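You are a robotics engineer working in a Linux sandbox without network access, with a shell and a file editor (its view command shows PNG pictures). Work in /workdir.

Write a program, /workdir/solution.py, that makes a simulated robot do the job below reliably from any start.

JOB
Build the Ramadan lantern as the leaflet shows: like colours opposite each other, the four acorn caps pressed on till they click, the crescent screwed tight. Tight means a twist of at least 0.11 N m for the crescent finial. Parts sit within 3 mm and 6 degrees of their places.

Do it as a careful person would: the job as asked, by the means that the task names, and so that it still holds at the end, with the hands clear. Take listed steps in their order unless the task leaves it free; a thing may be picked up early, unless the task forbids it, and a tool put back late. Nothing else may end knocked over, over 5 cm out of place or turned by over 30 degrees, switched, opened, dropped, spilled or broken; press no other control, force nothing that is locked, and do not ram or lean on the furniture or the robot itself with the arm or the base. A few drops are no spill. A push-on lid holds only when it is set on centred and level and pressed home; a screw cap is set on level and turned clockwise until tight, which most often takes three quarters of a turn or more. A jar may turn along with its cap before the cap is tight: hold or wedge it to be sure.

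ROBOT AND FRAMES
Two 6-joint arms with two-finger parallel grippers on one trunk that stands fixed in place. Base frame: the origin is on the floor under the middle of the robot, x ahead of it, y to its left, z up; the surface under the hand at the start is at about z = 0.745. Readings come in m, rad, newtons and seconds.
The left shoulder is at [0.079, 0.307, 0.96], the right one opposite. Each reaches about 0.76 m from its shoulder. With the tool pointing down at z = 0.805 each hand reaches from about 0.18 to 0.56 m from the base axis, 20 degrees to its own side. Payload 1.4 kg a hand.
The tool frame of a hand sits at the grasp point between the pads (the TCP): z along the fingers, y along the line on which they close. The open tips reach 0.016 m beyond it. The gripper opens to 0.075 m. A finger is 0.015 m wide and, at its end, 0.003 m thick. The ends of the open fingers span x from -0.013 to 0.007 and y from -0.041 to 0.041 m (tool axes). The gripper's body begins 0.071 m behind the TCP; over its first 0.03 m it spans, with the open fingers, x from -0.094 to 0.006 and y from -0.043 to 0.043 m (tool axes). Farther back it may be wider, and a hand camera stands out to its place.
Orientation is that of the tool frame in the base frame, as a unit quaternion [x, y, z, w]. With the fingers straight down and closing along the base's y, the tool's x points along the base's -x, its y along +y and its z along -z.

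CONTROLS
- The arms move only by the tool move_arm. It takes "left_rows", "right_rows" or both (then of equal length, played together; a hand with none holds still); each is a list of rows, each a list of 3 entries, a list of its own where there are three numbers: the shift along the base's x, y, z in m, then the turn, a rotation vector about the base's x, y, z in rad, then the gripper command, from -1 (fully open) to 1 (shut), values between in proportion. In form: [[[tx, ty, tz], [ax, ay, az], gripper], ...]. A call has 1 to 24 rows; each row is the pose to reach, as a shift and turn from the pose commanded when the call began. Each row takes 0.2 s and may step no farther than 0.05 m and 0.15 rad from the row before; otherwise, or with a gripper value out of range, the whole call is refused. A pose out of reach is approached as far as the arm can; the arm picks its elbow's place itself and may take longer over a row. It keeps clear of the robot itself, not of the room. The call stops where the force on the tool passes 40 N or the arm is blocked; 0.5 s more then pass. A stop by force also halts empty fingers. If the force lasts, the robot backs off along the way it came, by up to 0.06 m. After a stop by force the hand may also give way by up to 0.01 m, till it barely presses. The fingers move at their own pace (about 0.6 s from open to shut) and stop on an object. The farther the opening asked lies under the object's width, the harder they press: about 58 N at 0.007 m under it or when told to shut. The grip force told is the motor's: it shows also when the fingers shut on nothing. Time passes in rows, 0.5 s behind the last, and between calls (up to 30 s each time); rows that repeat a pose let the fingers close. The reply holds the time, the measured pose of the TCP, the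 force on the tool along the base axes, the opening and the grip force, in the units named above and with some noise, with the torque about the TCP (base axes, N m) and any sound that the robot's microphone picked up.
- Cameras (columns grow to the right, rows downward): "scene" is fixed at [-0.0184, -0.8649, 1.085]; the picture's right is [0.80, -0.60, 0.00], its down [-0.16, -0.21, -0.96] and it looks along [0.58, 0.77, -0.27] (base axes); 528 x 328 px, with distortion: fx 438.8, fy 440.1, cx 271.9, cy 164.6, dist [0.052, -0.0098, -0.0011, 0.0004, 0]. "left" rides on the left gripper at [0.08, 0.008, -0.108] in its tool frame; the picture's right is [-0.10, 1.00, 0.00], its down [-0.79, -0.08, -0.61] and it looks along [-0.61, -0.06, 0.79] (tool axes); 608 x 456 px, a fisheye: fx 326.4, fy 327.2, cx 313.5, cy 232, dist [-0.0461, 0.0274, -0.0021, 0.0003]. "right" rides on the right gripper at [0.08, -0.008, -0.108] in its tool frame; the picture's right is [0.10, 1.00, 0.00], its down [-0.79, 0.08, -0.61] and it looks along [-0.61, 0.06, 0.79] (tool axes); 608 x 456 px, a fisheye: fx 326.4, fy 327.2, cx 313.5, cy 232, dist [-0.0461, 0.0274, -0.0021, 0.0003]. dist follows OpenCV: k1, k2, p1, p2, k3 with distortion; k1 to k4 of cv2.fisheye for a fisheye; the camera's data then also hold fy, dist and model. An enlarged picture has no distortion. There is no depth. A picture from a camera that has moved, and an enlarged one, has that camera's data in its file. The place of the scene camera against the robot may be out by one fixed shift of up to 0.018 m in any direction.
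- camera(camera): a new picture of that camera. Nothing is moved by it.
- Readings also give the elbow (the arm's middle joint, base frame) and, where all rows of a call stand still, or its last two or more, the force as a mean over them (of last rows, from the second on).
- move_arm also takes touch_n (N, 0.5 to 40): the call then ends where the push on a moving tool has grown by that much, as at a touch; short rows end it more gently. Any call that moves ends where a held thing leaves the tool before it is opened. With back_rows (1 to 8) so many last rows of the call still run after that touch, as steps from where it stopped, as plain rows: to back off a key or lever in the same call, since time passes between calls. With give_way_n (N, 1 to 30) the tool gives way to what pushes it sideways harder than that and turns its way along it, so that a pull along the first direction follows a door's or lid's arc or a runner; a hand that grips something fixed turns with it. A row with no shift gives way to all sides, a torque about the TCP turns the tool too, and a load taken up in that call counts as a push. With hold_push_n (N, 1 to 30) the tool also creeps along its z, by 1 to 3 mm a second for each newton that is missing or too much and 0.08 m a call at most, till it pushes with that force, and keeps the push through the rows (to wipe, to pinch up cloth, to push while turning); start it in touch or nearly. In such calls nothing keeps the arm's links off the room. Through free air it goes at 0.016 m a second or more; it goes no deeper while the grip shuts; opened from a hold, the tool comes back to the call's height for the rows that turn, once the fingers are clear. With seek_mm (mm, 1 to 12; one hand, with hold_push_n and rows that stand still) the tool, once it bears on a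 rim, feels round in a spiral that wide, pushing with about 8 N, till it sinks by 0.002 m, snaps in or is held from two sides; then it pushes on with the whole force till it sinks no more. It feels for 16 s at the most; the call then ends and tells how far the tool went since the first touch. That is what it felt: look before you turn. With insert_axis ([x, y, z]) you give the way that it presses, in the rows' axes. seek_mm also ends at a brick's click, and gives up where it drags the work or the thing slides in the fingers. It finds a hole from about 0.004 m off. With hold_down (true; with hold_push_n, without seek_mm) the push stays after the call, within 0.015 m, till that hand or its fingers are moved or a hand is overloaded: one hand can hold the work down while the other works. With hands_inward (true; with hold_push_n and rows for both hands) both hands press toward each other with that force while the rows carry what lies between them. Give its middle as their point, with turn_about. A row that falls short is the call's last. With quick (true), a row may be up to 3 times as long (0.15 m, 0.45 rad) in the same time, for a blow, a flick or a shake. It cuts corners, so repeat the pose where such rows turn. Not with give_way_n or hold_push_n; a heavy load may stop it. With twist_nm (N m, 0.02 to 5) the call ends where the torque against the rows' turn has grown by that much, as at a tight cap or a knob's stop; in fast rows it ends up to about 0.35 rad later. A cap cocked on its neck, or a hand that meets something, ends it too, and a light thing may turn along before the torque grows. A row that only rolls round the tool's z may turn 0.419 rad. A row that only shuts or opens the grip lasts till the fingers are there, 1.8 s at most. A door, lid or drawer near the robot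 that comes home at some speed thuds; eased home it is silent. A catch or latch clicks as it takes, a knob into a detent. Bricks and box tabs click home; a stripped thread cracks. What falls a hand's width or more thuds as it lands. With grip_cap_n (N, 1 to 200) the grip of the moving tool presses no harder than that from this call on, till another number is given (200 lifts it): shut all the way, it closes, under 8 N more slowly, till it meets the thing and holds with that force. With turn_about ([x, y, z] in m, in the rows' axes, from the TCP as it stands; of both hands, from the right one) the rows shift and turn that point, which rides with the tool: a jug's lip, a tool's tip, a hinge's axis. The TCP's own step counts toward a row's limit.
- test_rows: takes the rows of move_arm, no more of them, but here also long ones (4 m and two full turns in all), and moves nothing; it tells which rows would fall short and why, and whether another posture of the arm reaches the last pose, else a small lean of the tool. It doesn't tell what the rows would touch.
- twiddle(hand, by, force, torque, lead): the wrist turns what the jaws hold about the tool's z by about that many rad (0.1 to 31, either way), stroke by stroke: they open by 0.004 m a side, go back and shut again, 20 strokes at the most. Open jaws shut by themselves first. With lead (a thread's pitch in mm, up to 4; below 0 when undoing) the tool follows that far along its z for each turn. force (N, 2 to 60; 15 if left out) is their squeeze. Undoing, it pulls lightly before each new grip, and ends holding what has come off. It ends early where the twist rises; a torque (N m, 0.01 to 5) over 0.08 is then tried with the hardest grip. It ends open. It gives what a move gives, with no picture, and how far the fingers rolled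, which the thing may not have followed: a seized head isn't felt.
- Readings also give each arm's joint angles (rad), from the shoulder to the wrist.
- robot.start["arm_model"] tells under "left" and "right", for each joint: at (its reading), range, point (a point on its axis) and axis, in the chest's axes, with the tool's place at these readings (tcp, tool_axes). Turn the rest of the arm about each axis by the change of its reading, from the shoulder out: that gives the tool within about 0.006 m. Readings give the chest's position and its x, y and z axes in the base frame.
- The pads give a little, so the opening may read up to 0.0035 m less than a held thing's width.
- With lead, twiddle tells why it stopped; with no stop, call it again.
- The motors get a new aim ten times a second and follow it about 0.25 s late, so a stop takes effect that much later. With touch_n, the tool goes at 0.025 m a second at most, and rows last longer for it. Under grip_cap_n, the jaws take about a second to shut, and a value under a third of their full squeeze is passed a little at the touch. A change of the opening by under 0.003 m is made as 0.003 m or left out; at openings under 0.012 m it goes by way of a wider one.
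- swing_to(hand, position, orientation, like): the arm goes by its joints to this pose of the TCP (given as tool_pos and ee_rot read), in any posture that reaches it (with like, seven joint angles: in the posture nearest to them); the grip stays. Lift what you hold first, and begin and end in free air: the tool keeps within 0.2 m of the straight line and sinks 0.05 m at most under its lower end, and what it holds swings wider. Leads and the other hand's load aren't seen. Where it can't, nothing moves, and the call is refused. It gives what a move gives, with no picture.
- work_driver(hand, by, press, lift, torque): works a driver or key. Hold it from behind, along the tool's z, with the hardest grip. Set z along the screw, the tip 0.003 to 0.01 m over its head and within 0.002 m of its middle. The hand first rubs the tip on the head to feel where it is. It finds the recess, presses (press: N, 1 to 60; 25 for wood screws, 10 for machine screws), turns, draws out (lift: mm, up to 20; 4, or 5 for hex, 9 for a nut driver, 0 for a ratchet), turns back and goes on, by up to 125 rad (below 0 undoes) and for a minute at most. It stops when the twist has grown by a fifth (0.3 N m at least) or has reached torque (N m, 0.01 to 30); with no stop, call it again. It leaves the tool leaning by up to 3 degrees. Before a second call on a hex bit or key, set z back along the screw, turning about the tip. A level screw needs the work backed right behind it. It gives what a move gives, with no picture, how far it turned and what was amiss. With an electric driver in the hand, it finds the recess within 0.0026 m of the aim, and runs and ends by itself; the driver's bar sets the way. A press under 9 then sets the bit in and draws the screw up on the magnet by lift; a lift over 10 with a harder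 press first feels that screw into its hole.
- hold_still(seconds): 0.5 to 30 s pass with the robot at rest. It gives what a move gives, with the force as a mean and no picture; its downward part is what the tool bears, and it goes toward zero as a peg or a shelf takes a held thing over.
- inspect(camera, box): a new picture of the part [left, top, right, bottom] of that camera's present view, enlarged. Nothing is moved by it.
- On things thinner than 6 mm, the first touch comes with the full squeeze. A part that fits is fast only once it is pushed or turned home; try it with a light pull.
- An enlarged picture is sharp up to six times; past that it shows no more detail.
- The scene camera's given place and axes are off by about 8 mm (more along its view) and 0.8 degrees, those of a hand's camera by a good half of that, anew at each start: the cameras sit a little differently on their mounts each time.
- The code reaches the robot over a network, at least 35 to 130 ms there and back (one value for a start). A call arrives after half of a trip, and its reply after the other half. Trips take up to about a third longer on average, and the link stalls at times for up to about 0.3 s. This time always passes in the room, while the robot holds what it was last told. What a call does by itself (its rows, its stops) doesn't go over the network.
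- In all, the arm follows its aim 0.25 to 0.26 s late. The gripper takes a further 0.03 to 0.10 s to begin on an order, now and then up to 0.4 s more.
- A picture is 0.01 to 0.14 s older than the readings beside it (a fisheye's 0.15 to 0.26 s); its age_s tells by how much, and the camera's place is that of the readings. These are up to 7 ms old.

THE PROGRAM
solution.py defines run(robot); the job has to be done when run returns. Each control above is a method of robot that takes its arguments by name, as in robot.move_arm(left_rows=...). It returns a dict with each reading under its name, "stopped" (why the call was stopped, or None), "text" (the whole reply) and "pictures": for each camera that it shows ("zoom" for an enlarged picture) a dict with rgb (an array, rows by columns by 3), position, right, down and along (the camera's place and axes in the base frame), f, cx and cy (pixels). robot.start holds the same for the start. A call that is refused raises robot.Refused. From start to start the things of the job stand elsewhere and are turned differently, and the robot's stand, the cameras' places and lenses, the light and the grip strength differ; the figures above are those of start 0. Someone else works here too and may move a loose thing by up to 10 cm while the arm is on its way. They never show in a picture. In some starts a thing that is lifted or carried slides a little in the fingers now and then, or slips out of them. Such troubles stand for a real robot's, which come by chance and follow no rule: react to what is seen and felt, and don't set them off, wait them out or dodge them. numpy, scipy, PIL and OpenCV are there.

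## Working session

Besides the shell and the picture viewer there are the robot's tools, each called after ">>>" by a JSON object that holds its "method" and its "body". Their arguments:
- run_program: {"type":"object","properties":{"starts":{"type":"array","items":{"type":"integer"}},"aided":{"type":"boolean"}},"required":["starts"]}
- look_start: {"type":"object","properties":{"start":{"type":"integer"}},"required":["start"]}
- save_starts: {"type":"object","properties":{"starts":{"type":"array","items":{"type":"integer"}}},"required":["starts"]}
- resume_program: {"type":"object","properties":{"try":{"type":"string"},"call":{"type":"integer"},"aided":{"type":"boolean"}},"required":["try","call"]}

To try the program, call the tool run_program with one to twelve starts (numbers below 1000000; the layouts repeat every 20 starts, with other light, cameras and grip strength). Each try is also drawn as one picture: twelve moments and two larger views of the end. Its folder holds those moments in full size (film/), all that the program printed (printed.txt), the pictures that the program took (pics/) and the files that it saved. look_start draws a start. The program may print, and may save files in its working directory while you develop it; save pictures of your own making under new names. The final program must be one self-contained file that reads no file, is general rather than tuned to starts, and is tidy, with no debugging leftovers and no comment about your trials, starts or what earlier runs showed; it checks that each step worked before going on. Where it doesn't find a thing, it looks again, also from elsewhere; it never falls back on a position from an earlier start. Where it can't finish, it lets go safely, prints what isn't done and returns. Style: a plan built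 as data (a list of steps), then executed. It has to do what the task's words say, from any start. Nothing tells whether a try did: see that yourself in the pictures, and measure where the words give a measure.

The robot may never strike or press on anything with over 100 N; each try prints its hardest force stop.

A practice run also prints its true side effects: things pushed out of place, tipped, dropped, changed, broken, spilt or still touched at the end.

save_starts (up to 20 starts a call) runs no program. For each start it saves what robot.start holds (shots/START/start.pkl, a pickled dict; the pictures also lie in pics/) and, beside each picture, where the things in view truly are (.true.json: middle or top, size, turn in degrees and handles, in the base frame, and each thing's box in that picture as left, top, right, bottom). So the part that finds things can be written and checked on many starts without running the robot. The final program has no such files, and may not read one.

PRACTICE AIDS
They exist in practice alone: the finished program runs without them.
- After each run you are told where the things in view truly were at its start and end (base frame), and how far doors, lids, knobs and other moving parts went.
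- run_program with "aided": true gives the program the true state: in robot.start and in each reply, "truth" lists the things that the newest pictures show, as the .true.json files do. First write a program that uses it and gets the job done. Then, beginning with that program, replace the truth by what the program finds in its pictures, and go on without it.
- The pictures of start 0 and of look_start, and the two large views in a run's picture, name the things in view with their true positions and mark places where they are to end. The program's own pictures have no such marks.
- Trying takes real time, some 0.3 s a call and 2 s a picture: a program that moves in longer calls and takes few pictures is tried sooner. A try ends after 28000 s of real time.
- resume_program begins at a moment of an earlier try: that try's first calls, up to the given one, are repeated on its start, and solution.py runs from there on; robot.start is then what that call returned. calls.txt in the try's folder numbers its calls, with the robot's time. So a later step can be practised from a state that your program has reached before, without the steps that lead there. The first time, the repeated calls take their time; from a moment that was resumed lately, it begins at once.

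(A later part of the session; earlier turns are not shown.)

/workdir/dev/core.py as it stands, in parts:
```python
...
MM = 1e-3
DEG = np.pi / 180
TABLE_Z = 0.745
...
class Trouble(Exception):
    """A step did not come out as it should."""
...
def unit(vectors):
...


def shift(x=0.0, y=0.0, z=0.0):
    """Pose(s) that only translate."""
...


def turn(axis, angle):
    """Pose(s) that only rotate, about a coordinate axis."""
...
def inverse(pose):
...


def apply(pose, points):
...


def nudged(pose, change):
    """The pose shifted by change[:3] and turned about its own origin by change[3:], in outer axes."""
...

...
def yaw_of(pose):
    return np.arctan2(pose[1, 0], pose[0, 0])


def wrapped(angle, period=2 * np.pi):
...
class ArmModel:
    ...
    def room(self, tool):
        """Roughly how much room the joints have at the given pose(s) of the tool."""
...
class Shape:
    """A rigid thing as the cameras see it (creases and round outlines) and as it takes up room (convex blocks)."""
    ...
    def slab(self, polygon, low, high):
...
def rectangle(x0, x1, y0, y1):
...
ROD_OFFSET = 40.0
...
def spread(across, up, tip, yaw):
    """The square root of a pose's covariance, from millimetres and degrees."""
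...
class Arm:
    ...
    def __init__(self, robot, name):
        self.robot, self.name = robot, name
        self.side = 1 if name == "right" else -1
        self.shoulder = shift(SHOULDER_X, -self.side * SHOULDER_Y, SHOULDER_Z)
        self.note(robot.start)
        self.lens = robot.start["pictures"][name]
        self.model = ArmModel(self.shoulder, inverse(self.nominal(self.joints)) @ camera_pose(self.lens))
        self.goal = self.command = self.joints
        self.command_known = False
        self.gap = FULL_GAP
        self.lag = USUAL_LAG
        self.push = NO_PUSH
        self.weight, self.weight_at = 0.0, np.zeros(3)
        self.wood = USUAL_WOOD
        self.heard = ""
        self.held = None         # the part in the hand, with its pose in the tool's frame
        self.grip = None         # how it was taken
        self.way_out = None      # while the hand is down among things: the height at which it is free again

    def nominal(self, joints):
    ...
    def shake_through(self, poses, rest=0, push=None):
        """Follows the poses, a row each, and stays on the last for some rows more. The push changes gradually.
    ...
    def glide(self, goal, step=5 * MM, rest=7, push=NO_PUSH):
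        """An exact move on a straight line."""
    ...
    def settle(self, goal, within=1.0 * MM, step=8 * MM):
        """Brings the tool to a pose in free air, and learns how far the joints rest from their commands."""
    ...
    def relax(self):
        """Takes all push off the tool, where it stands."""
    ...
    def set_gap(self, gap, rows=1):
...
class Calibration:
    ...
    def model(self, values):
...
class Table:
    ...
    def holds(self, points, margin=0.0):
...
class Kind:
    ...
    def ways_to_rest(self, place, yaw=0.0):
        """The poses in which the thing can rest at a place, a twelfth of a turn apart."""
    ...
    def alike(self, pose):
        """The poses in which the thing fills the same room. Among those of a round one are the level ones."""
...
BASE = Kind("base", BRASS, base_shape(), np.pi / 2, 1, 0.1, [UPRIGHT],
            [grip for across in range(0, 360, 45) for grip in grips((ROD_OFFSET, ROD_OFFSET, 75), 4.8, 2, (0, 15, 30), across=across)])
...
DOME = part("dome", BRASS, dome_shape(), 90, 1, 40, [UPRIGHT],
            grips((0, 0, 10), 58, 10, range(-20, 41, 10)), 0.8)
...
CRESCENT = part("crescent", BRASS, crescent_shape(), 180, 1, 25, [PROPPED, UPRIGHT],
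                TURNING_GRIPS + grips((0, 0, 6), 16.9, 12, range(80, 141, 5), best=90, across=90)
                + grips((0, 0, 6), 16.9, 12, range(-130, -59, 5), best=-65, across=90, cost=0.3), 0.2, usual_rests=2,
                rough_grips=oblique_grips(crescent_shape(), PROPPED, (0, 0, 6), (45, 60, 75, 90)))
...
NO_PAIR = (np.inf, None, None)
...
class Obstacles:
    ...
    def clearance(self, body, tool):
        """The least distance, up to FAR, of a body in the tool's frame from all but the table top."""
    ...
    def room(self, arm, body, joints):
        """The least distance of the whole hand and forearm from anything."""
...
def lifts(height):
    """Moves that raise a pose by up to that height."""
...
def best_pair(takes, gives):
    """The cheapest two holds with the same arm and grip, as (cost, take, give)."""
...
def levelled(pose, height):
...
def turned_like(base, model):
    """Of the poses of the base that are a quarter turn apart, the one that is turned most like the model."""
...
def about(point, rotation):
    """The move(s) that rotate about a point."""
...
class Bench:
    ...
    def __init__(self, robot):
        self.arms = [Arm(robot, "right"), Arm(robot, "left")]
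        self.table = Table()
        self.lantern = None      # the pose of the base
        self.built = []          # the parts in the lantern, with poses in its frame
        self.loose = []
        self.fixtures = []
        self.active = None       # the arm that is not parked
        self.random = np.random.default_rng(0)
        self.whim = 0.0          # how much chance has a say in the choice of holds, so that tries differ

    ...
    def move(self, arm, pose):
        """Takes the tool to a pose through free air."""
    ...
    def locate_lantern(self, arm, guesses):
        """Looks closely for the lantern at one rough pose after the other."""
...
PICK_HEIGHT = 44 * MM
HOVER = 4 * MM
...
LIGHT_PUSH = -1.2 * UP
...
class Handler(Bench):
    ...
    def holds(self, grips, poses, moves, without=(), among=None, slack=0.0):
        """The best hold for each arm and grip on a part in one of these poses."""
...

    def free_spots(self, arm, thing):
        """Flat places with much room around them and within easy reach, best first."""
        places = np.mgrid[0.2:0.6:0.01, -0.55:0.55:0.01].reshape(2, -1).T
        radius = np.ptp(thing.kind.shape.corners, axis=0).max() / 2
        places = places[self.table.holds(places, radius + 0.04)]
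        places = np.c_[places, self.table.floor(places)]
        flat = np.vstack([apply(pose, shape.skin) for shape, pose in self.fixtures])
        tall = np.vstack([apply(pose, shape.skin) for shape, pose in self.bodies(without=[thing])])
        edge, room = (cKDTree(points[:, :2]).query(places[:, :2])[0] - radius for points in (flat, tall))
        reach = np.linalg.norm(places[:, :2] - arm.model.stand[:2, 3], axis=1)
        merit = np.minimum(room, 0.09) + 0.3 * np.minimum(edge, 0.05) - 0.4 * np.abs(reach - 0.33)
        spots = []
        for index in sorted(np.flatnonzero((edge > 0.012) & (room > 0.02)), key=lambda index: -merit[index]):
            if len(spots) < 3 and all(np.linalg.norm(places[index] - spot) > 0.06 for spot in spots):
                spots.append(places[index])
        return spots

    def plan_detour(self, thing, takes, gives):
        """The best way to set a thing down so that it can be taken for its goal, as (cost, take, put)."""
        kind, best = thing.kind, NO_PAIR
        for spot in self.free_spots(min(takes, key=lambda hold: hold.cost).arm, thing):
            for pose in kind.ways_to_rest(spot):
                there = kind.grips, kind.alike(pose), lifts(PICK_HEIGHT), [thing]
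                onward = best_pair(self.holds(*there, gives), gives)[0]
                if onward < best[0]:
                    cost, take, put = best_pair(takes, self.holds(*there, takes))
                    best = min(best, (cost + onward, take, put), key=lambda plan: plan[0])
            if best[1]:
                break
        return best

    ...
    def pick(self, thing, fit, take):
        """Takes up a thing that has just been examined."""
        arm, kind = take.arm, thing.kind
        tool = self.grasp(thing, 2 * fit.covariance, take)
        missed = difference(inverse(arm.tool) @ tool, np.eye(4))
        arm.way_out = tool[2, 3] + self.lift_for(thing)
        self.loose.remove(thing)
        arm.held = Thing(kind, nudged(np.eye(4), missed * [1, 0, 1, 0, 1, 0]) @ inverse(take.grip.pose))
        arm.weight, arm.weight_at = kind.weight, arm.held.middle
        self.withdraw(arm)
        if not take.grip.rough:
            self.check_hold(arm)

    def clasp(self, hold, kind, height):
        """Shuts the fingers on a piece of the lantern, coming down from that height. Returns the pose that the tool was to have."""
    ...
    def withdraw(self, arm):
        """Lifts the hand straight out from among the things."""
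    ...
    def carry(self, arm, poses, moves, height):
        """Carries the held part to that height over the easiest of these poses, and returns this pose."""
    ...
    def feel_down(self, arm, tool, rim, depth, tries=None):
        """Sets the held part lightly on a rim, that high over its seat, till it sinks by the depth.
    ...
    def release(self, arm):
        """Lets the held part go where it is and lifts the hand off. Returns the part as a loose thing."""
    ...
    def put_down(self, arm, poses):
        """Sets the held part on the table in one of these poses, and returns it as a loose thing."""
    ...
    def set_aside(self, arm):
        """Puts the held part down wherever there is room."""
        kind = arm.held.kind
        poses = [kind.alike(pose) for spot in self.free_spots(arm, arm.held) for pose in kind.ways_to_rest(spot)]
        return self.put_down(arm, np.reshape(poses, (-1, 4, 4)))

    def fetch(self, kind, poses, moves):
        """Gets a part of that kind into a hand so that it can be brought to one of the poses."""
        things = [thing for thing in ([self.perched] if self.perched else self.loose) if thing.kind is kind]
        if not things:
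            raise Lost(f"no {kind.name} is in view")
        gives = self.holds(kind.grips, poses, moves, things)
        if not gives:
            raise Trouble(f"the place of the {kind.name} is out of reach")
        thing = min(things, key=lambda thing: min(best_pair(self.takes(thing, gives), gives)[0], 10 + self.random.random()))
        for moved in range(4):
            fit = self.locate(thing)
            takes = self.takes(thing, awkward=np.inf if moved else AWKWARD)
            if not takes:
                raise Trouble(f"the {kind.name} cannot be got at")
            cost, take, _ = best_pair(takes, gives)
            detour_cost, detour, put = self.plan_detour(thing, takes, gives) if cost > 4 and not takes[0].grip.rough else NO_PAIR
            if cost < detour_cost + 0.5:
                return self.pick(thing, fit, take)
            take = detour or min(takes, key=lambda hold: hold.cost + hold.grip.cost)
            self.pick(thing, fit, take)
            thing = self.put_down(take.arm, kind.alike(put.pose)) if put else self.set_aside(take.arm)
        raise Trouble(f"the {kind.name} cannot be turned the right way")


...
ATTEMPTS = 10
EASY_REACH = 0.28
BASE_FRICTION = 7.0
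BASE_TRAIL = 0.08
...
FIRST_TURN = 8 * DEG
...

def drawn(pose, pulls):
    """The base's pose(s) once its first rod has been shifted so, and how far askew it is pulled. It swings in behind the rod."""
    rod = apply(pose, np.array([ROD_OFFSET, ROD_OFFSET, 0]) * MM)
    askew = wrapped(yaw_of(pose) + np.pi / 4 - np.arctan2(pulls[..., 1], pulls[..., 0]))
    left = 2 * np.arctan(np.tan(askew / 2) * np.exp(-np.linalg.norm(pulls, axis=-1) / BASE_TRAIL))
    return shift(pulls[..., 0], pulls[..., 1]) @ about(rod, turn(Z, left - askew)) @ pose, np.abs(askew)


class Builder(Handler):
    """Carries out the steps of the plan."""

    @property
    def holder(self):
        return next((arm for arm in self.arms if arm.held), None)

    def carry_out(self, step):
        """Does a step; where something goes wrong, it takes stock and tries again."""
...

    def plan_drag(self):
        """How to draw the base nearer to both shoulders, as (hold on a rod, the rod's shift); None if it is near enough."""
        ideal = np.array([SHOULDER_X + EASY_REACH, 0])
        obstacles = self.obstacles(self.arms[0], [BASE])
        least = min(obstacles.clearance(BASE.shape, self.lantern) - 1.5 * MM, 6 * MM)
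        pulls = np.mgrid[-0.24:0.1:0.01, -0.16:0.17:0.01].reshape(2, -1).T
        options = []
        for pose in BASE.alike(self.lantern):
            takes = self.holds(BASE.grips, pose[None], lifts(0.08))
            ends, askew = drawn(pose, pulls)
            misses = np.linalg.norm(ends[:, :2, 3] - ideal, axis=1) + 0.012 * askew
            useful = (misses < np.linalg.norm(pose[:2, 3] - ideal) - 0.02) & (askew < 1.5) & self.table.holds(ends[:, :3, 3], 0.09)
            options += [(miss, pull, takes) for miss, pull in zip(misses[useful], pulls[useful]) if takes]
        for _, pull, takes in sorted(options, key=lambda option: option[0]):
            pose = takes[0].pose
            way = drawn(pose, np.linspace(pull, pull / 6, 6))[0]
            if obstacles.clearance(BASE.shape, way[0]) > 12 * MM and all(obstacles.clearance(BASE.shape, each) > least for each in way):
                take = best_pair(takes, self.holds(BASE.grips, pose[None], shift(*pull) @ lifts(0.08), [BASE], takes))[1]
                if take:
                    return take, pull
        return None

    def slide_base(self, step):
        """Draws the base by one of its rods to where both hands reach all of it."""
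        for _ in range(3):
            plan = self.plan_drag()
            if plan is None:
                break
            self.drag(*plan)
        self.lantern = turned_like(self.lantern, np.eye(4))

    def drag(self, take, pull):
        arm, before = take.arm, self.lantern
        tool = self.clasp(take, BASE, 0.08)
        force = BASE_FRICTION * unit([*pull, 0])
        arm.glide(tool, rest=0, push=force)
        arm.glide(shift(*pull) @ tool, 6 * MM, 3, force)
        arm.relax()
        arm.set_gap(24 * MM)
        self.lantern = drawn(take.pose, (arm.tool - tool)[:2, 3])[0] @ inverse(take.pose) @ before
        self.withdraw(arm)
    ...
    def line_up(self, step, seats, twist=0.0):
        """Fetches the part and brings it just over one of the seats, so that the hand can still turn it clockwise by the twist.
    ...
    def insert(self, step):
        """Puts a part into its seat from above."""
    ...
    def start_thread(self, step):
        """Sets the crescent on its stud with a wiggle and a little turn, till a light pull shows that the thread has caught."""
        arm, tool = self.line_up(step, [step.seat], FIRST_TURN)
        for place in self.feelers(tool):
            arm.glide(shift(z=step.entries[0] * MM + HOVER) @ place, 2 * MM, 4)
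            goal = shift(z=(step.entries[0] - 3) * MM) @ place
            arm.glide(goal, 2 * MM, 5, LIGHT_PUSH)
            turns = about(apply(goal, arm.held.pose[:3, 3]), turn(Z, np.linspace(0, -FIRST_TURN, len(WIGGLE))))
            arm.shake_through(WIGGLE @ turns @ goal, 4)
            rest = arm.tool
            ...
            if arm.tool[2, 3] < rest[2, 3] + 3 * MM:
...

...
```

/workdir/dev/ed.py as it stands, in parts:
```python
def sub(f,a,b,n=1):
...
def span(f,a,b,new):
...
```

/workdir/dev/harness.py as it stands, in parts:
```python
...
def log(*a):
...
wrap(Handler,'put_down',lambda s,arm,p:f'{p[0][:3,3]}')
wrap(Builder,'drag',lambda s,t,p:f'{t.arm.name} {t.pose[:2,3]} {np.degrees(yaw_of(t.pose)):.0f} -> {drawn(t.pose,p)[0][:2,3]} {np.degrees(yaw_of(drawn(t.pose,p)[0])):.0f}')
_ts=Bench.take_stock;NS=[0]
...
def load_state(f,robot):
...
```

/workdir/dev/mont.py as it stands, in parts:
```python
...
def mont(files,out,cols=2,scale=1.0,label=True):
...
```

```bash
cd /workdir && grep -H "left the tool" runs/0{2,3}*/log.txt | grep -v SAID | grep -v TROUBLE | cut -c1-170; echo; grep -H "SAID" runs/03[01]*/log.txt | grep -E "fell short|free way|no place" | cut -c1-170; sed -n 240,267p src/20_shapes.py; sed -n 195,202p src/20_shapes.py
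```

```text
runs/022_start5/log.txt: 186.5   ! move_arm stopped in row 22 (right hand): the held thing left the tool; the commanded pose is now the measured one {'stopped in row 22 (
runs/023_start11/log.txt:1292.8   ! move_arm stopped in row 6 (left hand): the held thing left the tool; the commanded pose is now the measured one {'stopped in row 6 (le
runs/023_start5/log.txt:1275.3   ! move_arm stopped in row 12 (left hand): the held thing left the tool; the commanded pose is now the measured one {'stopped in row 12 (l
runs/030_start23/log.txt:1198.7   ! move_arm stopped in row 6 (right hand): the held thing left the tool; the commanded pose is now the measured one {'stopped in row 6 (r
runs/031_start39/log.txt: 180.2   ! move_arm stopped in row 19 (left hand): the held thing left the tool; the commanded pose is now the measured one {'stopped in row 19 (
runs/032_start30/log.txt: 177.1   ! move_arm stopped in row 2 (right hand): the held thing left the tool; the commanded pose is now the measured one {'stopped in row 2 (r
runs/032_start40/log.txt: 320.2   ! move_arm stopped in row 8 (right hand): the held thing left the tool; the commanded pose is now the measured one {'stopped in row 8 (r
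runs/032_start40/log.txt: 669.7   ! move_arm stopped in row 2 (right hand): the held thing left the tool; the commanded pose is now the measured one {'stopped in row 2 (r

runs/030_start28/log.txt: 641.6 SAID While trying to slide a red pane into the grooves: there is no free way for the right hand
runs/030_start28/log.txt: 649.0 SAID While trying to slide a red pane into the grooves: there is no free way for the right hand
runs/030_start28/log.txt: 656.3 SAID While trying to slide a red pane into the grooves: there is no free way for the right hand
runs/030_start29/log.txt:1558.9 SAID While trying to press acorn cap 4 onto its rod: the left arm was stopped: it fell short
runs/030_start29/log.txt:1588.4 SAID While trying to press acorn cap 4 onto its rod: the left arm was stopped: it fell short
runs/030_start29/log.txt:1615.5 SAID While trying to press acorn cap 4 onto its rod: the left arm was stopped: it fell short
runs/030_start29/log.txt:1644.6 SAID While trying to press acorn cap 4 onto its rod: the left arm was stopped: it fell short
runs/030_start29/log.txt:1669.9 SAID While trying to press acorn cap 4 onto its rod: the left arm was stopped: it fell short
runs/030_start33/log.txt:1379.8 SAID While trying to press acorn cap 2 onto its rod: the right arm was stopped: it fell short
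runs/030_start33/log.txt:1393.6 SAID While trying to press acorn cap 2 onto its rod: the right arm was stopped: it fell short
runs/030_start33/log.txt:1406.2 SAID While trying to press acorn cap 2 onto its rod: the right arm was stopped: it fell short
runs/030_start33/log.txt:1418.3 SAID While trying to press acorn cap 2 onto its rod: the right arm was stopped: it fell short
runs/030_start33/log.txt:1431.0 SAID While trying to press acorn cap 2 onto its rod: the right arm was stopped: it fell short
    for i in range(0, 24, 3):
        moon.slab(np.vstack([back[i:i + 4], hollow[[i, i + 3]]]), -thick, thick)
    return shape.add(moon, turn(X, np.pi / 2))


def tray_shape(half_x, half_y):
    """The rim of a tray."""
    shape = Shape()
    for sign in (1, -1):
        shape.slab(sign * rectangle(half_x - 7, half_x, -half_y, half_y), 0, 11)
        shape.slab(sign * rectangle(-half_x, half_x, half_y - 7, half_y), 0, 11)
    return shape


def leaflet_shape(half=210.0, height=297.0, lean=28.0):
    """The leaflet leans back from its lower edge, which runs along y."""
    return Shape(8).add(Shape(8).prism(rectangle(0, 3, -half, half), 0, height), turn(Y, lean * DEG))


PEG = Shape().slab(ring(4, 12), 0, 27)
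RACK = Shape().slab(rectangle(-26, 26, 2, 14), 0, 16).slab(rectangle(-26, 26, -14, -2), 0, 16)
LEAFLET_PROP = Shape().block([(x, y, z) for x, z in ((-8, 0), (190, 0), (135, 270)) for y in (-220, 220)])


EMPTY, FULL_GAP = 1 * MM, 75 * MM
FINGER_SECTIONS = ((16, -6, 3), (-2, -22, 6), (-24, -42, 11), (-42, -62, 19), (-54, -94, 22), (-63, -94, 22))


def pane_shape(half=34.2, height=88.4, cut=1.8):
    face = [(half, cut), (half, height - cut), (half - cut, height), (cut - half, height),
            (-half, height - cut), (-half, cut), (cut - half, 0), (half - cut, 0)]
    star = ring(1, 16) * np.tile([21.3, 12.8], 8)[:, None] + (0, height / 2)
    flat = Shape(2.5).prism(face, -1.5, 1.5).outline(star, 1.6).outline(star, -1.6, -1)
    return Shape().add(flat, turn(X, np.pi / 2))
```

```bash
cd /workdir && ls runs/033_start49/film; grep -n "camera$" runs/033_start49/calls.txt | awk '{print $1,$2}' | tail -22 | tr '\n' ' '; echo; grep -n "swing_to" runs/033_start49/calls.txt runs/033_start50/calls.txt runs/033_start45/calls.txt; ls runs/033_start49/pics | tail -4
```

```text
00_0s.png
01_53s.png
02_139s.png
03_244s.png
04_382s.png
05_746s.png
06_926s.png
07_1273s.png
08_1570s.png
09_1933s.png
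10_2641s.png
11_2812s.png
61:61 101.1 63:63 106.4 65:65 110.2 67:67 113.2 703:703 1586.0 705:705 1587.6 707:707 1590.3 709:709 1592.6 711:711 1595.3 713:713 1600.3 715:715 1606.0 717:717 1610.0 719:719 1615.1 722:722 1620.5 724:724 1622.2 726:726 1625.4 728:728 1627.8 730:730 1630.6 732:732 1634.7 735:735 1641.4 737:737 1645.9 739:739 1651.3 
runs/033_start49/calls.txt:1:1 0.8 s swing_to
runs/033_start49/calls.txt:2:2 1.6 s swing_to
runs/033_start49/calls.txt:701:701 1583.5 s swing_to
runs/033_start49/calls.txt:1150:1150 2782.3 s swing_to
runs/033_start49/calls.txt:1163:1163 2807.2 s swing_to
runs/033_start50/calls.txt:1:1 0.8 s swing_to
runs/033_start50/calls.txt:2:2 1.5 s swing_to
runs/033_start50/calls.txt:312:312 667.6 s swing_to
runs/033_start50/calls.txt:320:320 678.9 s swing_to
runs/033_start50/calls.txt:1053:1053 2471.5 s swing_to
runs/033_start45/calls.txt:1:1 0.8 s swing_to
runs/033_start45/calls.txt:2:2 1.6 s swing_to
runs/033_start45/calls.txt:101:101 187.3 s swing_to
984_zoom.json
984_zoom.png
999_zoom.json
999_zoom.png
```

```bash
cd /workdir && export OMP_NUM_THREADS=1 OPENBLAS_NUM_THREADS=1 && ls -d runs/030_* runs/031_* | tr '\n' ' '; echo; cat > /tmp/dg.py <<'EOF'
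import sys; sys.path.insert(0,'/workdir/dev')
from harness import *
for d in sorted(glob.glob('/workdir/runs/03[01]_start??')):
    try: b=load_state(d+'/state02.pkl',None)
    except Exception as e: continue
    L=[l.split('drag')[1].strip() for l in open(d+'/log.txt') if '> drag' in l]
    print(d[-11:],' | '.join(L),'==>',np.round(b.lantern[:2,3],3),round(np.degrees(yaw_of(b.lantern))))
EOF
python3 /tmp/dg.py | cut -c1-220
```

```text
runs/030_start21 runs/030_start21b runs/030_start22 runs/030_start22b runs/030_start23 runs/030_start23b runs/030_start24 runs/030_start24b runs/030_start26 runs/030_start26b runs/030_start27 runs/030_start27b runs/030_start28 runs/030_start28b runs/030_start29 runs/030_start29b runs/030_start30 runs/030_start30b runs/030_start32 runs/030_start32b runs/030_start33 runs/030_start33b runs/030_start35 runs/030_start35b runs/031_start23 runs/031_start25 runs/031_start30 runs/031_start31 runs/031_start33 runs/031_start34 runs/031_start35 runs/031_start36 runs/031_start37 runs/031_start38 runs/031_start39 runs/031_start40 
030_start21 left [0.453 0.008] 106 -> [0.34  0.004] 143 ==> [ 0.345 -0.021] 23
030_start22 left [0.472 0.112] 116 -> [0.334 0.101] 145 ==> [0.344 0.068] 22
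030_start23 left [ 0.396 -0.066] 83 -> [ 0.339 -0.003] 88 ==> [ 0.34 -0.01] -7
030_start24 left [0.442 0.05 ] 162 -> [0.337 0.037] 138 ==> [0.344 0.021] 34
030_start26 right [0.409 0.03 ] -156 -> [ 0.341 -0.002] 157 ==> [ 0.352 -0.016] -27
030_start27 left [ 0.385 -0.04 ] 77 -> [0.338 0.001] 94 ==> [ 0.339 -0.012] -10
030_start28 right [0.42  0.009] 167 -> [0.339 0.001] 137 ==> [0.356 0.013] -25
030_start29 left [0.439 0.112] 121 -> [0.332 0.027] -178 ==> [0.346 0.039] 7
030_start30 right [0.521 0.101] -167 -> [0.345 0.012] 155 ==> [0.361 0.012] -32
030_start32 right [ 0.428 -0.011] 160 -> [ 0.342 -0.003] 126 ==> [0.355 0.011] -32
030_start33 left [0.404 0.11 ] 176 -> [0.38  0.084] -178 ==> [0.386 0.092] 1
030_start35 left [ 0.422 -0.012] 95 -> [0.344 0.005] 126 ==> [ 0.354 -0.016] 11
031_start23 left [ 0.396 -0.066] 83 -> [ 0.339 -0.003] 88 | right [ 0.272 -0.064] -3 -> [ 0.341 -0.004] -4 ==> [0.326 0.001] -19
031_start25 right [ 0.459 -0.094] 80 -> [ 0.355 -0.017] 103 ==> [ 0.368 -0.023] 25
031_start30 right [0.521 0.101] -167 -> [0.345 0.012] 155 | right [0.345 0.058] -121 -> [0.355 0.018] -121 ==> [0.351 0.032] -31
031_start31 left [0.499 0.121] 112 -> [0.359 0.085] 157 ==> [0.37  0.076] -43
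031_start33 left [0.403 0.11 ] 176 -> [0.379 0.083] -178 ==> [0.386 0.092] 2
031_start34 left [0.424 0.099] 179 -> [0.353 0.03 ] 180 ==> [0.366 0.043] 1
031_start35 left [ 0.421 -0.013] 95 -> [0.344 0.004] 126 | left [ 0.364 -0.015] 102 -> [0.342 0.002] 98 ==> [ 0.346 -0.   ] 10
031_start36 left [0.436 0.076] 176 -> [0.352 0.019] 167 ==> [0.374 0.03 ] -19
031_start37 left [0.468 0.106] 109 -> [0.334 0.042] 169 ==> [0.352 0.036] -31
031_start38 right [ 0.482 -0.107] 113 -> [ 0.347 -0.026] 102 ==> [ 0.366 -0.021] 33
031_start39 left [0.446 0.158] -172 -> [0.342 0.052] 179 | left [0.446 0.158] -172 -> [0.342 0.052] 179 | right [0.398 0.1  ] 175 -> [0.351 0.047] -175 ==> [0.364 0.051] -6
031_start40 right [ 0.436 -0.079] 157 -> [ 0.356 -0.019] 93 ==> [ 0.357 -0.021] 0
```

```bash
cd /workdir && export OMP_NUM_THREADS=1 OPENBLAS_NUM_THREADS=1 && cat > /tmp/e3.py <<'EOF'
from ed import *
H,B,A='src/80_hands.py','src/85_build.py','src/40_arm.py'
sub('src/00_head.py','np.arctan2(pose[1, 0], pose[0, 0])','np.arctan2(pose[..., 1, 0], pose[..., 0, 0])')
sub(B,'EASY_REACH = 0.28\n','BEST_PLACE = np.array([0.34, 0.02])\n')
span(B,'def drawn(pose, pulls):','class Builder(Handler):','''def drawn(pose, pulls):
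    """The base's move(s) as its first rod is shifted so, and how far askew it is pulled. It swings in behind the rod."""
    rod = apply(pose, np.array([ROD_OFFSET, ROD_OFFSET, 0]) * MM)
    askew = wrapped(yaw_of(pose) + np.pi / 4 - np.arctan2(pulls[..., 1], pulls[..., 0]))
    left = 2 * np.arctan(np.tan(askew / 2) * np.exp(-np.linalg.norm(pulls, axis=-1) / BASE_TRAIL))
    return shift(pulls[..., 0], pulls[..., 1]) @ about(rod, turn(Z, left - askew)), np.abs(askew)


def unhandiness(poses):
    """How badly the base stands for the arms. With a corner toward the robot, a far pane's grooves are out of reach."""
    return np.linalg.norm(poses[..., :2, 3] - BEST_PLACE, axis=-1) + 0.03 * (1 - np.cos(4 * yaw_of(poses)))


''')
span(B,'    def plan_drag(self):','    # the parts','''    def plan_drag(self):
        """How to draw the base to a handier pose, as (hold on a rod, the rod's shift); None if there is little to gain."""
        obstacles = self.obstacles(self.arms[0], [BASE])
        least = min(obstacles.clearance(BASE.shape, self.lantern) - 1.5 * MM, 6 * MM)
        pulls = np.mgrid[-0.24:0.1:0.01, -0.16:0.17:0.01].reshape(2, -1).T
        options = []
        for pose in BASE.alike(self.lantern):
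            takes = self.holds(BASE.grips, pose[None], lifts(0.08))
            moves, askew = drawn(pose, pulls)
            misses = unhandiness(moves @ pose) + 0.012 * askew
            useful = (misses < unhandiness(pose) - 0.02) & (askew < 1.5) & self.table.holds((moves @ pose)[:, :3, 3], 0.09)
            options += [(miss, pull, takes) for miss, pull in zip(misses[useful], pulls[useful]) if takes]
        for _, pull, takes in sorted(options, key=lambda option: option[0]):
            pose = takes[0].pose
            moves = drawn(pose, np.linspace(pull, pull / 6, 6))[0]
            if all(obstacles.clearance(BASE.shape, move @ pose) > gap for move, gap in zip(moves, [12 * MM] + 5 * [least])):
                moves = np.concatenate([lifts(0.08) @ moves[0], moves[1:]])
                take = best_pair(takes, self.holds(BASE.grips, pose[None], moves, [BASE], takes))[1]
                if take:
                    return take, pull
        return None

    def slide_base(self, step):
        """Draws the base by one of its rods to where both hands reach all of it."""
        for _ in range(4):
            plan = self.plan_drag()
            if plan is None:
                break
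            self.drag(*plan)
        self.lantern = turned_like(self.lantern, np.eye(4))

    def drag(self, take, pull):
        """Shifts the rod, with the hand turning as the base swings."""
        arm, before = take.arm, self.lantern
        tool = self.clasp(take, BASE, 0.08)
        pose = tool @ inverse(take.grip.pose)
        arm.glide(tool, rest=0, push=BASE_FRICTION * unit([*pull, 0]))
        try:
            arm.shake_through(drawn(pose, np.linspace(0, pull, int(np.linalg.norm(pull) / (5 * MM)) + 2))[0] @ tool, 3)
        finally:
            arm.relax()
            self.lantern = levelled(arm.tool @ inverse(take.tool) @ before, TABLE_Z)
        arm.set_gap(24 * MM)
        self.withdraw(arm)
        self.locate_lantern(arm, [self.lantern])

''')
sub(B,'self.line_up(step, [step.seat], FIRST_TURN)','self.line_up(step, [step.seat, step.seat @ turn(Z, DOME.period)], FIRST_TURN)')
sub(H,'''    def free_spots(self, arm, thing):
        """Flat places with much room around them and within easy reach, best first."""''','''    def free_spots(self, thing, arms):
        """Flat places with much room around them and within easy reach of the arms, best first."""''')
sub(H,'''        reach = np.linalg.norm(places[:, :2] - arm.model.stand[:2, 3], axis=1)
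''','''        reach = np.max([np.linalg.norm(places[:, :2] - arm.model.stand[:2, 3], axis=1) for arm in arms], axis=0)
''')
sub(H,'''        kind, best = thing.kind, NO_PAIR
        for spot in self.free_spots(min(takes, key=lambda hold: hold.cost).arm, thing):''','''        kind, best, arm = thing.kind, NO_PAIR, min(takes, key=lambda hold: hold.cost).arm
        for spot in self.free_spots(thing, [arm] if any(give.arm is arm for give in gives) else self.arms):''')
sub(H,'''        arm.weight, arm.weight_at = kind.weight, arm.held.middle
''','''        arm.origin, arm.weight, arm.weight_at = thing.pose, kind.weight, arm.held.middle
''')
sub(A,'''        self.grip = None         # how it was taken
''','''        self.grip = None         # how it was taken
        self.origin = None       # the pose that it was taken from
''')
sub(H,'''        """Puts the held part down wherever there is room."""
        kind = arm.held.kind
        poses = [kind.alike(pose) for spot in self.free_spots(arm, arm.held) for pose in kind.ways_to_rest(spot)]
        return self.put_down(arm, np.reshape(poses, (-1, 4, 4)))
''','''        """Puts the held part down wherever there is room. A pane, which does not stand by itself, goes back into its rack."""
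        kind = arm.held.kind
        if kind.flat:
            tool = self.carry(arm, kind.alike(arm.origin), lifts(PICK_HEIGHT), PICK_HEIGHT) @ inverse(arm.held.pose)
            arm.settle(shift(z=RACK_HEIGHT * MM + HOVER) @ tool)
            arm.glide(self.feel_down(arm, tool, RACK_HEIGHT * MM, 7 * MM), 3 * MM, 4, LIGHT_PUSH)
            return self.release(arm)
        poses = [kind.alike(pose) for spot in self.free_spots(arm.held, [arm]) for pose in kind.ways_to_rest(spot)]
        return self.put_down(arm, np.reshape(poses, (-1, 4, 4)))
''')
sub(H,'''            cost, take, _ = best_pair(takes, gives)
            detour_cost, detour, put = self.plan_detour(thing, takes, gives) if cost > 4 and not takes[0].grip.rough else NO_PAIR
''','''            cost, take, _ = best_pair(takes, gives)
            if kind.flat and not take:
                raise Trouble(f"no hand reaches both the {kind.name} and its place")
            direct = cost < 4 or kind.flat or takes[0].grip.rough
            detour_cost, detour, put = NO_PAIR if direct else self.plan_detour(thing, takes, gives)
''')
sub('src/20_shapes.py','RACK = Shape().slab(rectangle(-26, 26, 2, 14), 0, 16).slab(rectangle(-26, 26, -14, -2), 0, 16)','RACK_HEIGHT = 16\nRACK = Shape().slab(rectangle(-26, 26, 2, 14), 0, RACK_HEIGHT).slab(rectangle(-26, 26, -14, -2), 0, RACK_HEIGHT)')
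sub('dev/harness.py',"{drawn(t.pose,p)[0][:2,3]} {np.degrees(yaw_of(drawn(t.pose,p)[0])):.0f}","{(drawn(t.pose,p)[0]@t.pose)[:2,3]} {np.degrees(yaw_of(drawn(t.pose,p)[0]@t.pose)):.0f}")
EOF
PYTHONPATH=dev python3 /tmp/e3.py && python3 build.py && grep -n "free_spots" src/* dev/*.py | grep -v core.py | grep -v final_ | cut -c1-120; cat > /tmp/dg2.py <<'EOF'
import sys; sys.path.insert(0,'/workdir/dev')
from harness import *
for d in sys.argv[1:]:
    b=load_state(d+'/state01.pkl',None);[a.__dict__.update(held=None,grip=None,way_out=None) for a in b.arms];t=time.time()
    s=f'{d[-12:]} {np.round(b.lantern[:2,3],3)} {np.degrees(wrapped(yaw_of(b.lantern),np.pi/2)):.0f}'
    for _ in range(4):
        p=b.plan_drag()
        if p is None: break
        mv,ask=drawn(p[0].pose,p[1]);b.lantern=mv@b.lantern
        s+=f' | {p[0].arm.name} c{p[0].cost:.1f} askew {np.degrees(ask):.0f} turn {np.degrees(yaw_of(mv)):.0f} -> {np.round(b.lantern[:2,3],3)} {np.degrees(wrapped(yaw_of(b.lantern),np.pi/2)):.0f}'
    print(s,'%.0fs'%(time.time()-t),flush=True)
EOF
(python3 /tmp/dg2.py runs/031_start?? > /tmp/r1.txt 2>&1 & python3 /tmp/dg2.py runs/030_start{21,22,24,26,27,28,29,32}b > /tmp/r2.txt 2>&1; wait); cat /tmp/r1.txt /tmp/r2.txt | cut -c1-230
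```

```text
src/80_hands.py:52:    def free_spots(self, thing, arms):
src/80_hands.py:72:        for spot in self.free_spots(thing, [arm] if any(give.arm is arm for give in gives) else self.
src/80_hands.py:268:        poses = [kind.alike(pose) for spot in self.free_spots(arm.held, [arm]) for pose in kind.ways
/031_start23 [ 0.396 -0.066] -7 | left c0.7 askew 7 turn 4 -> [ 0.339 -0.003] -2 1s
/031_start25 [ 0.459 -0.094] -10 | right c0.7 askew 23 turn 18 -> [ 0.362 -0.012] 8 1s
/031_start30 [0.521 0.101] 13 | left c0.7 askew 69 turn 65 -> [0.34  0.021] -12 1s
/031_start31 [0.499 0.121] 22 | left c0.7 askew 53 turn 46 -> [0.359 0.085] -23 | left c0.7 askew 68 turn 23 -> [0.346 0.064] 1 1s
/031_start33 [0.403 0.11 ] -4 | left c0.7 askew 15 turn 5 -> [0.379 0.083] 2 1s
/031_start34 [0.424 0.099] -1 | left c0.7 askew 1 turn 1 -> [0.353 0.03 ] -0 1s
/031_start35 [ 0.421 -0.013] 5 | left c0.7 askew 4 turn 3 -> [0.353 0.039] 8 1s
/031_start36 [0.436 0.076] -4 | left c0.7 askew 12 turn -9 -> [0.352 0.019] -13 1s
/031_start37 [0.468 0.106] 19 | left c0.7 askew 78 turn 66 -> [0.36  0.037] -5 1s
/031_start38 [ 0.482 -0.107] 23 | right c0.7 askew 20 turn -17 -> [ 0.363 -0.021] 6 1s
/031_start39 [0.446 0.158] 8 | left c0.7 askew 11 turn -9 -> [0.342 0.052] -1 1s
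/031_start40 [ 0.436 -0.079] -23 | right c0.7 askew 82 turn -64 -> [ 0.356 -0.019] 3 1s
030_start21b [0.453 0.008] 16 | left c0.7 askew 0 turn 0 -> [0.363 0.058] 16 | right c0.7 askew 16 turn -7 -> [0.339 0.025] 9 1s
030_start22b [0.472 0.112] 26 | left c0.8 askew 49 turn -23 -> [0.441 0.081] 3 1s
030_start24b [0.442 0.05 ] -18 | right c0.7 askew 25 turn 13 -> [0.394 0.011] -5 | left c0.7 askew 13 turn 6 -> [0.359 0.045] 1 | right c0.7 askew 1 turn -0 -> [0.339 0.025] 1 2s
030_start26b [0.409 0.03 ] 24 | right c0.7 askew 53 turn -30 -> [ 0.363 -0.008] -6 | left c0.7 askew 5 turn -2 -> [0.341 0.021] -8 1s
030_start27b [ 0.385 -0.04 ] -13 | left c0.7 askew 8 turn 5 -> [0.339 0.023] -8 1s
030_start28b [0.42  0.009] -13 | left c0.7 askew 32 turn 13 -> [0.391 0.037] -0 | right c0.7 askew 8 turn -4 -> [0.353 0.004] -4 1s
030_start29b [0.439 0.112] 31 | left c0.7 askew 74 turn 62 -> [0.341 0.028] 4 1s
030_start32b [ 0.428 -0.011] -20 | right c0.8 askew 76 turn -58 -> [0.344 0.035] 12 1s
```

```bash
cd /workdir && awk '$2>1500 && $2<1900 && $4!="move_arm"{printf "%s:%s:%s ",$1,$2,substr($4,1,3)}' runs/033_start42/calls.txt; cat dev/mont.py | head -20
```

```text
682:1501.1:ins 684:1507.5:ins 691:1522.4:ins 700:1540.7:ins 702:1545.4:ins 707:1555.5:ins 709:1559.9:ins 710:1560.1:ins 712:1564.8:ins 713:1565.0:ins 723:1587.3:ins 724:1587.8:ins 726:1595.7:ins 741:1633.2:ins 744:1640.8:ins 746:1645.7:cam 748:1648.2:cam 750:1650.4:cam 752:1654.1:cam 754:1657.2:cam 756:1661.1:cam 759:1668.0:cam 762:1675.4:cam 766:1684.5:cam 768:1686.4:cam 770:1689.8:cam 772:1692.5:cam 774:1694.5:cam 776:1698.4:cam 778:1702.3:cam 780:1707.6:cam 783:1714.6:cam 785:1719.3:cam 787:1724.3:ins 790:1736.6:ins 792:1742.8:ins 799:1758.0:ins 801:1762.2:ins 802:1763.6:ins 805:1770.6:ins 806:1772.0:ins 816:1791.5:ins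 818:1797.0:ins 820:1802.2:ins 822:1807.6:ins 838:1847.8:ins 840:1856.7:ins 846:1869.5:ins 848:1875.2:ins 849:1876.6:ins 851:1881.1:ins 852:1882.5:ins import sys,glob
from PIL import Image, ImageDraw
def mont(files,out,cols=2,scale=1.0,label=True):
    ims=[Image.open(x).convert('RGB') for x in files]
    ims=[m.resize((int(m.width*scale),int(m.height*scale)),Image.LANCZOS) for m in ims]
    w=max(m.width for m in ims);h=max(m.height for m in ims)
    W=Image.new('RGB',(w*cols,h*((len(ims)+cols-1)//cols)))
    for i,m in enumerate(ims):
        if label: ImageDraw.Draw(m).text((3,3),files[i].split('/')[-1][:-4],fill=(255,255,0))
        W.paste(m,((i%cols)*w,(i//cols)*h))
    W.save(out)
if __name__=='__main__':
    mont(sys.argv[3:],'/tmp/m.png',int(sys.argv[1]),float(sys.argv[2]))
```

```bash
cd /workdir && rm -f /tmp/m.png; ls runs/033_start42/pics | grep -E "^(81[5-9]|82[0-9]|83[0-9]|84[0-6])_.*png" | tr '\n' ' '; python3 dev/mont.py 4 0.5 $(ls runs/033_start42/pics/*.png | grep -E "/(81[7-9]|82[0-9]|83[0-9]|84[0-6])_") runs/033_start42/pics/762_*.png runs/033_start42/pics/780_*.png
```

```text
816_right.png 818_right.png 821_right.png 824_right.png 828_left.png 830_left.png 832_left.png 834_left.png 836_left.png 838_left.png 840_left.png 842_left.png 845_left.png Traceback (most recent call last):
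  File "/workdir/dev/mont.py", line 13, in <module>
    mont(sys.argv[3:],'/tmp/m.png',int(sys.argv[1]),float(sys.argv[2]))
    ~~~~^^^^^^^^^^^^^^^^^^^^^^^^^^^^^^^^^^^^^^^^^^^^^^^^^^^^^^^^^^^^^^^
  File "/workdir/dev/mont.py", line 4, in mont
    ims=[Image.open(x).convert('RGB') for x in files]
         ~~~~~~~~~~^^^
    fp = builtins.open(filename, "rb")
FileNotFoundError: [Errno 2] No such file or directory: 'runs/033_start42/pics/780_*.png'
```

View /tmp/m.png

```text
The path /tmp/m.png does not exist. Please provide a valid path.
```

```bash
cd /workdir && python3 - <<'EOF'
import glob,re
c=[l.split() for l in open('runs/033_start42/calls.txt') if l.split()[-1] in('camera','inspect')]
p=sorted((f for f in glob.glob('runs/033_start42/pics/*.png') if not f.split('/')[-1].startswith('000')),key=lambda f:int(f.split('/')[-1].split('_')[0]))
print(len(c),len(p))
sel=[f for x,f in zip(c,p) if 816<=int(x[0])<=848];print(sel)
import sys;sys.path.insert(0,'dev');from mont import mont
mont(sel,'/tmp/m.png',4,0.5)
EOF
```

```text
292 292
['runs/033_start42/pics/879_zoom.png', 'runs/033_start42/pics/881_zoom.png', 'runs/033_start42/pics/883_zoom.png', 'runs/033_start42/pics/885_zoom.png', 'runs/033_start42/pics/902_zoom.png', 'runs/033_start42/pics/904_zoom.png', 'runs/033_start42/pics/910_zoom.png', 'runs/033_start42/pics/912_zoom.png']
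```

View /tmp/m.png

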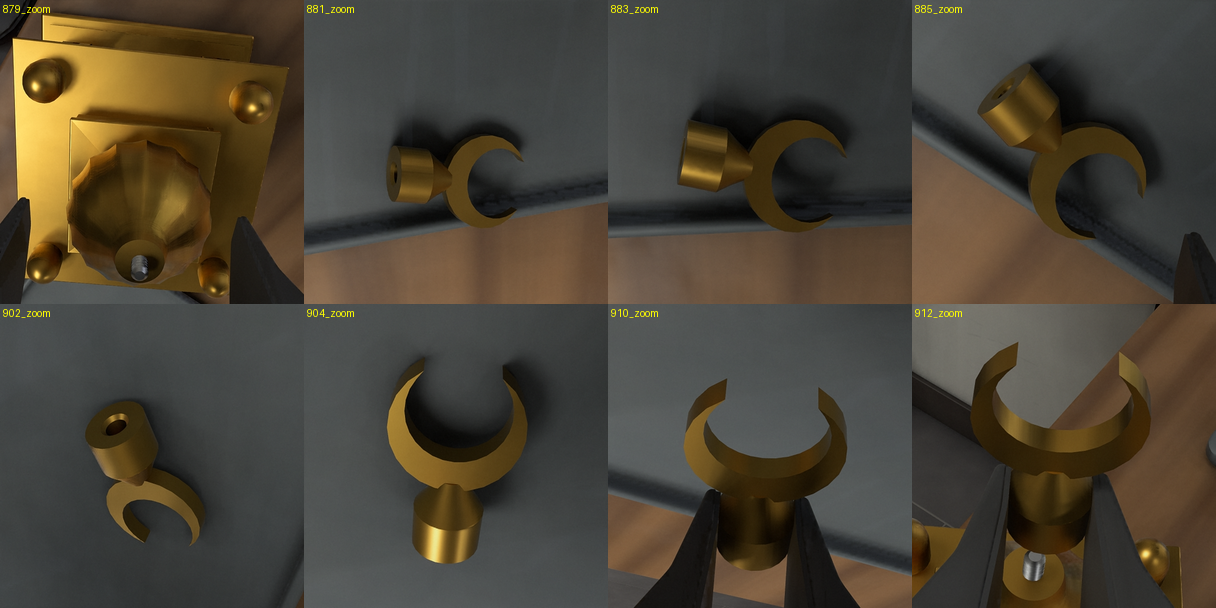

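```bash
cd /workdir && export OMP_NUM_THREADS=1 OPENBLAS_NUM_THREADS=1 && grep -A12 "STEP 18" runs/030_start22/log.txt | grep -v "     settle\|     reach" | cut -c1-170 | head -8; cat > /tmp/cr.py <<'EOF'
import sys; sys.path.insert(0,'/workdir/dev')
from harness import *
b=load_state('/workdir/runs/030_start22b/state01.pkl',None);[a.__dict__.update(held=None,grip=None,way_out=None) for a in b.arms]
th=[t for t in b.loose if t.kind is CRESCENT][0];b.loose=[th]
tr=min(b.table.trays,key=lambda t:t[0][1,3]);print(th.middle,tr[0][:2,3],tr[1],np.degrees(yaw_of(tr[0])))
b.table.trays=[(p,h-.005) for p,h in b.table.trays];b.table.__dict__.pop('rims',None);b.fixtures=list(b.table.rims)
P0=th.pose;print(np.round(P0,3));rng=np.random.default_rng(0)
for roll in(0,10,20,-10,-20):
    out=[]
    for k in range(8):
        th.pose=nudged(P0@turn(Z,roll*DEG),spread(1.5,.5,1.5,2)@rng.normal(size=6))
        t=b.takes(th);out.append('%s%.1f'%('r' if t[0].grip.rough else 'p',min(h.cost for h in t)) if t else '--')
    print(roll,out,flush=True)
EOF
python3 /tmp/cr.py
```

```text
1629.6 STEP 18 screw the crescent onto the dome
1634.6    fit200 examine crescent q0.87 n299 s3.1 [-0.8, 2.3, -0.6, -19.8, -2.0, -1.5] 
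1634.6  > grasp crescent right at [ 0.513 -0.288  0.758] tilt -4 head -14 cost 2.69
1637.9    fit201 grasp crescent q0.83 n271 s1.7 [-1.5, -0.3, 0.0, -0.3, 0.3, 0.1] far-0.01
1648.4      set_gap     n2  off [0.4, 2.2, 0.2, 0.0, -0.2, 0.4] z 25.7 F [-4.7, -0.5, 1.0] w 15.9  
1650.8      withdraw    n9  off [0.5, 2.2, 1.2, -0.0, -0.2, 0.0] z 70.7 F [-9.1, -1.2, -0.8] w 15.9  
1650.8    fit202 check_hold crescent q0.76 n165 s1.8 [0.8, 0.0, -0.4, -0.0, -0.1, 0.3] far+0.01
1657.5  > carry tilt 90 head 111 room 0.13
[ 0.513 -0.287  0.756] [ 0.491 -0.153] [0.149 0.159] 1.636577129364014
[[ 0.319  0.165  0.933  0.493]
 [ 0.948 -0.055 -0.314 -0.28 ]
 [ 0.     0.985 -0.174  0.76 ]
 [ 0.     0.     0.     1.   ]]
0 ['r0.7', 'p1.2', 'r0.7', 'p1.4', 'r0.7', 'r0.7', 'r0.8', 'r0.9']
10 ['r1.0', 'r1.0', 'r1.0', 'r1.0', 'r1.0', 'p1.6', 'r1.2', 'r1.0']
20 ['r1.6', 'r1.4', 'r1.7', 'r1.5', 'r1.5', 'r1.6', 'r1.5', 'r1.5']
-10 ['r1.1', 'r1.0', 'r1.2', 'p1.4', 'p1.5', 'r1.0', 'p1.6', 'p1.4']
-20 ['r1.4', 'r3.2', 'r1.8', 'r1.6', 'r1.2', 'r1.3', 'r1.9', 'p2.9']
```

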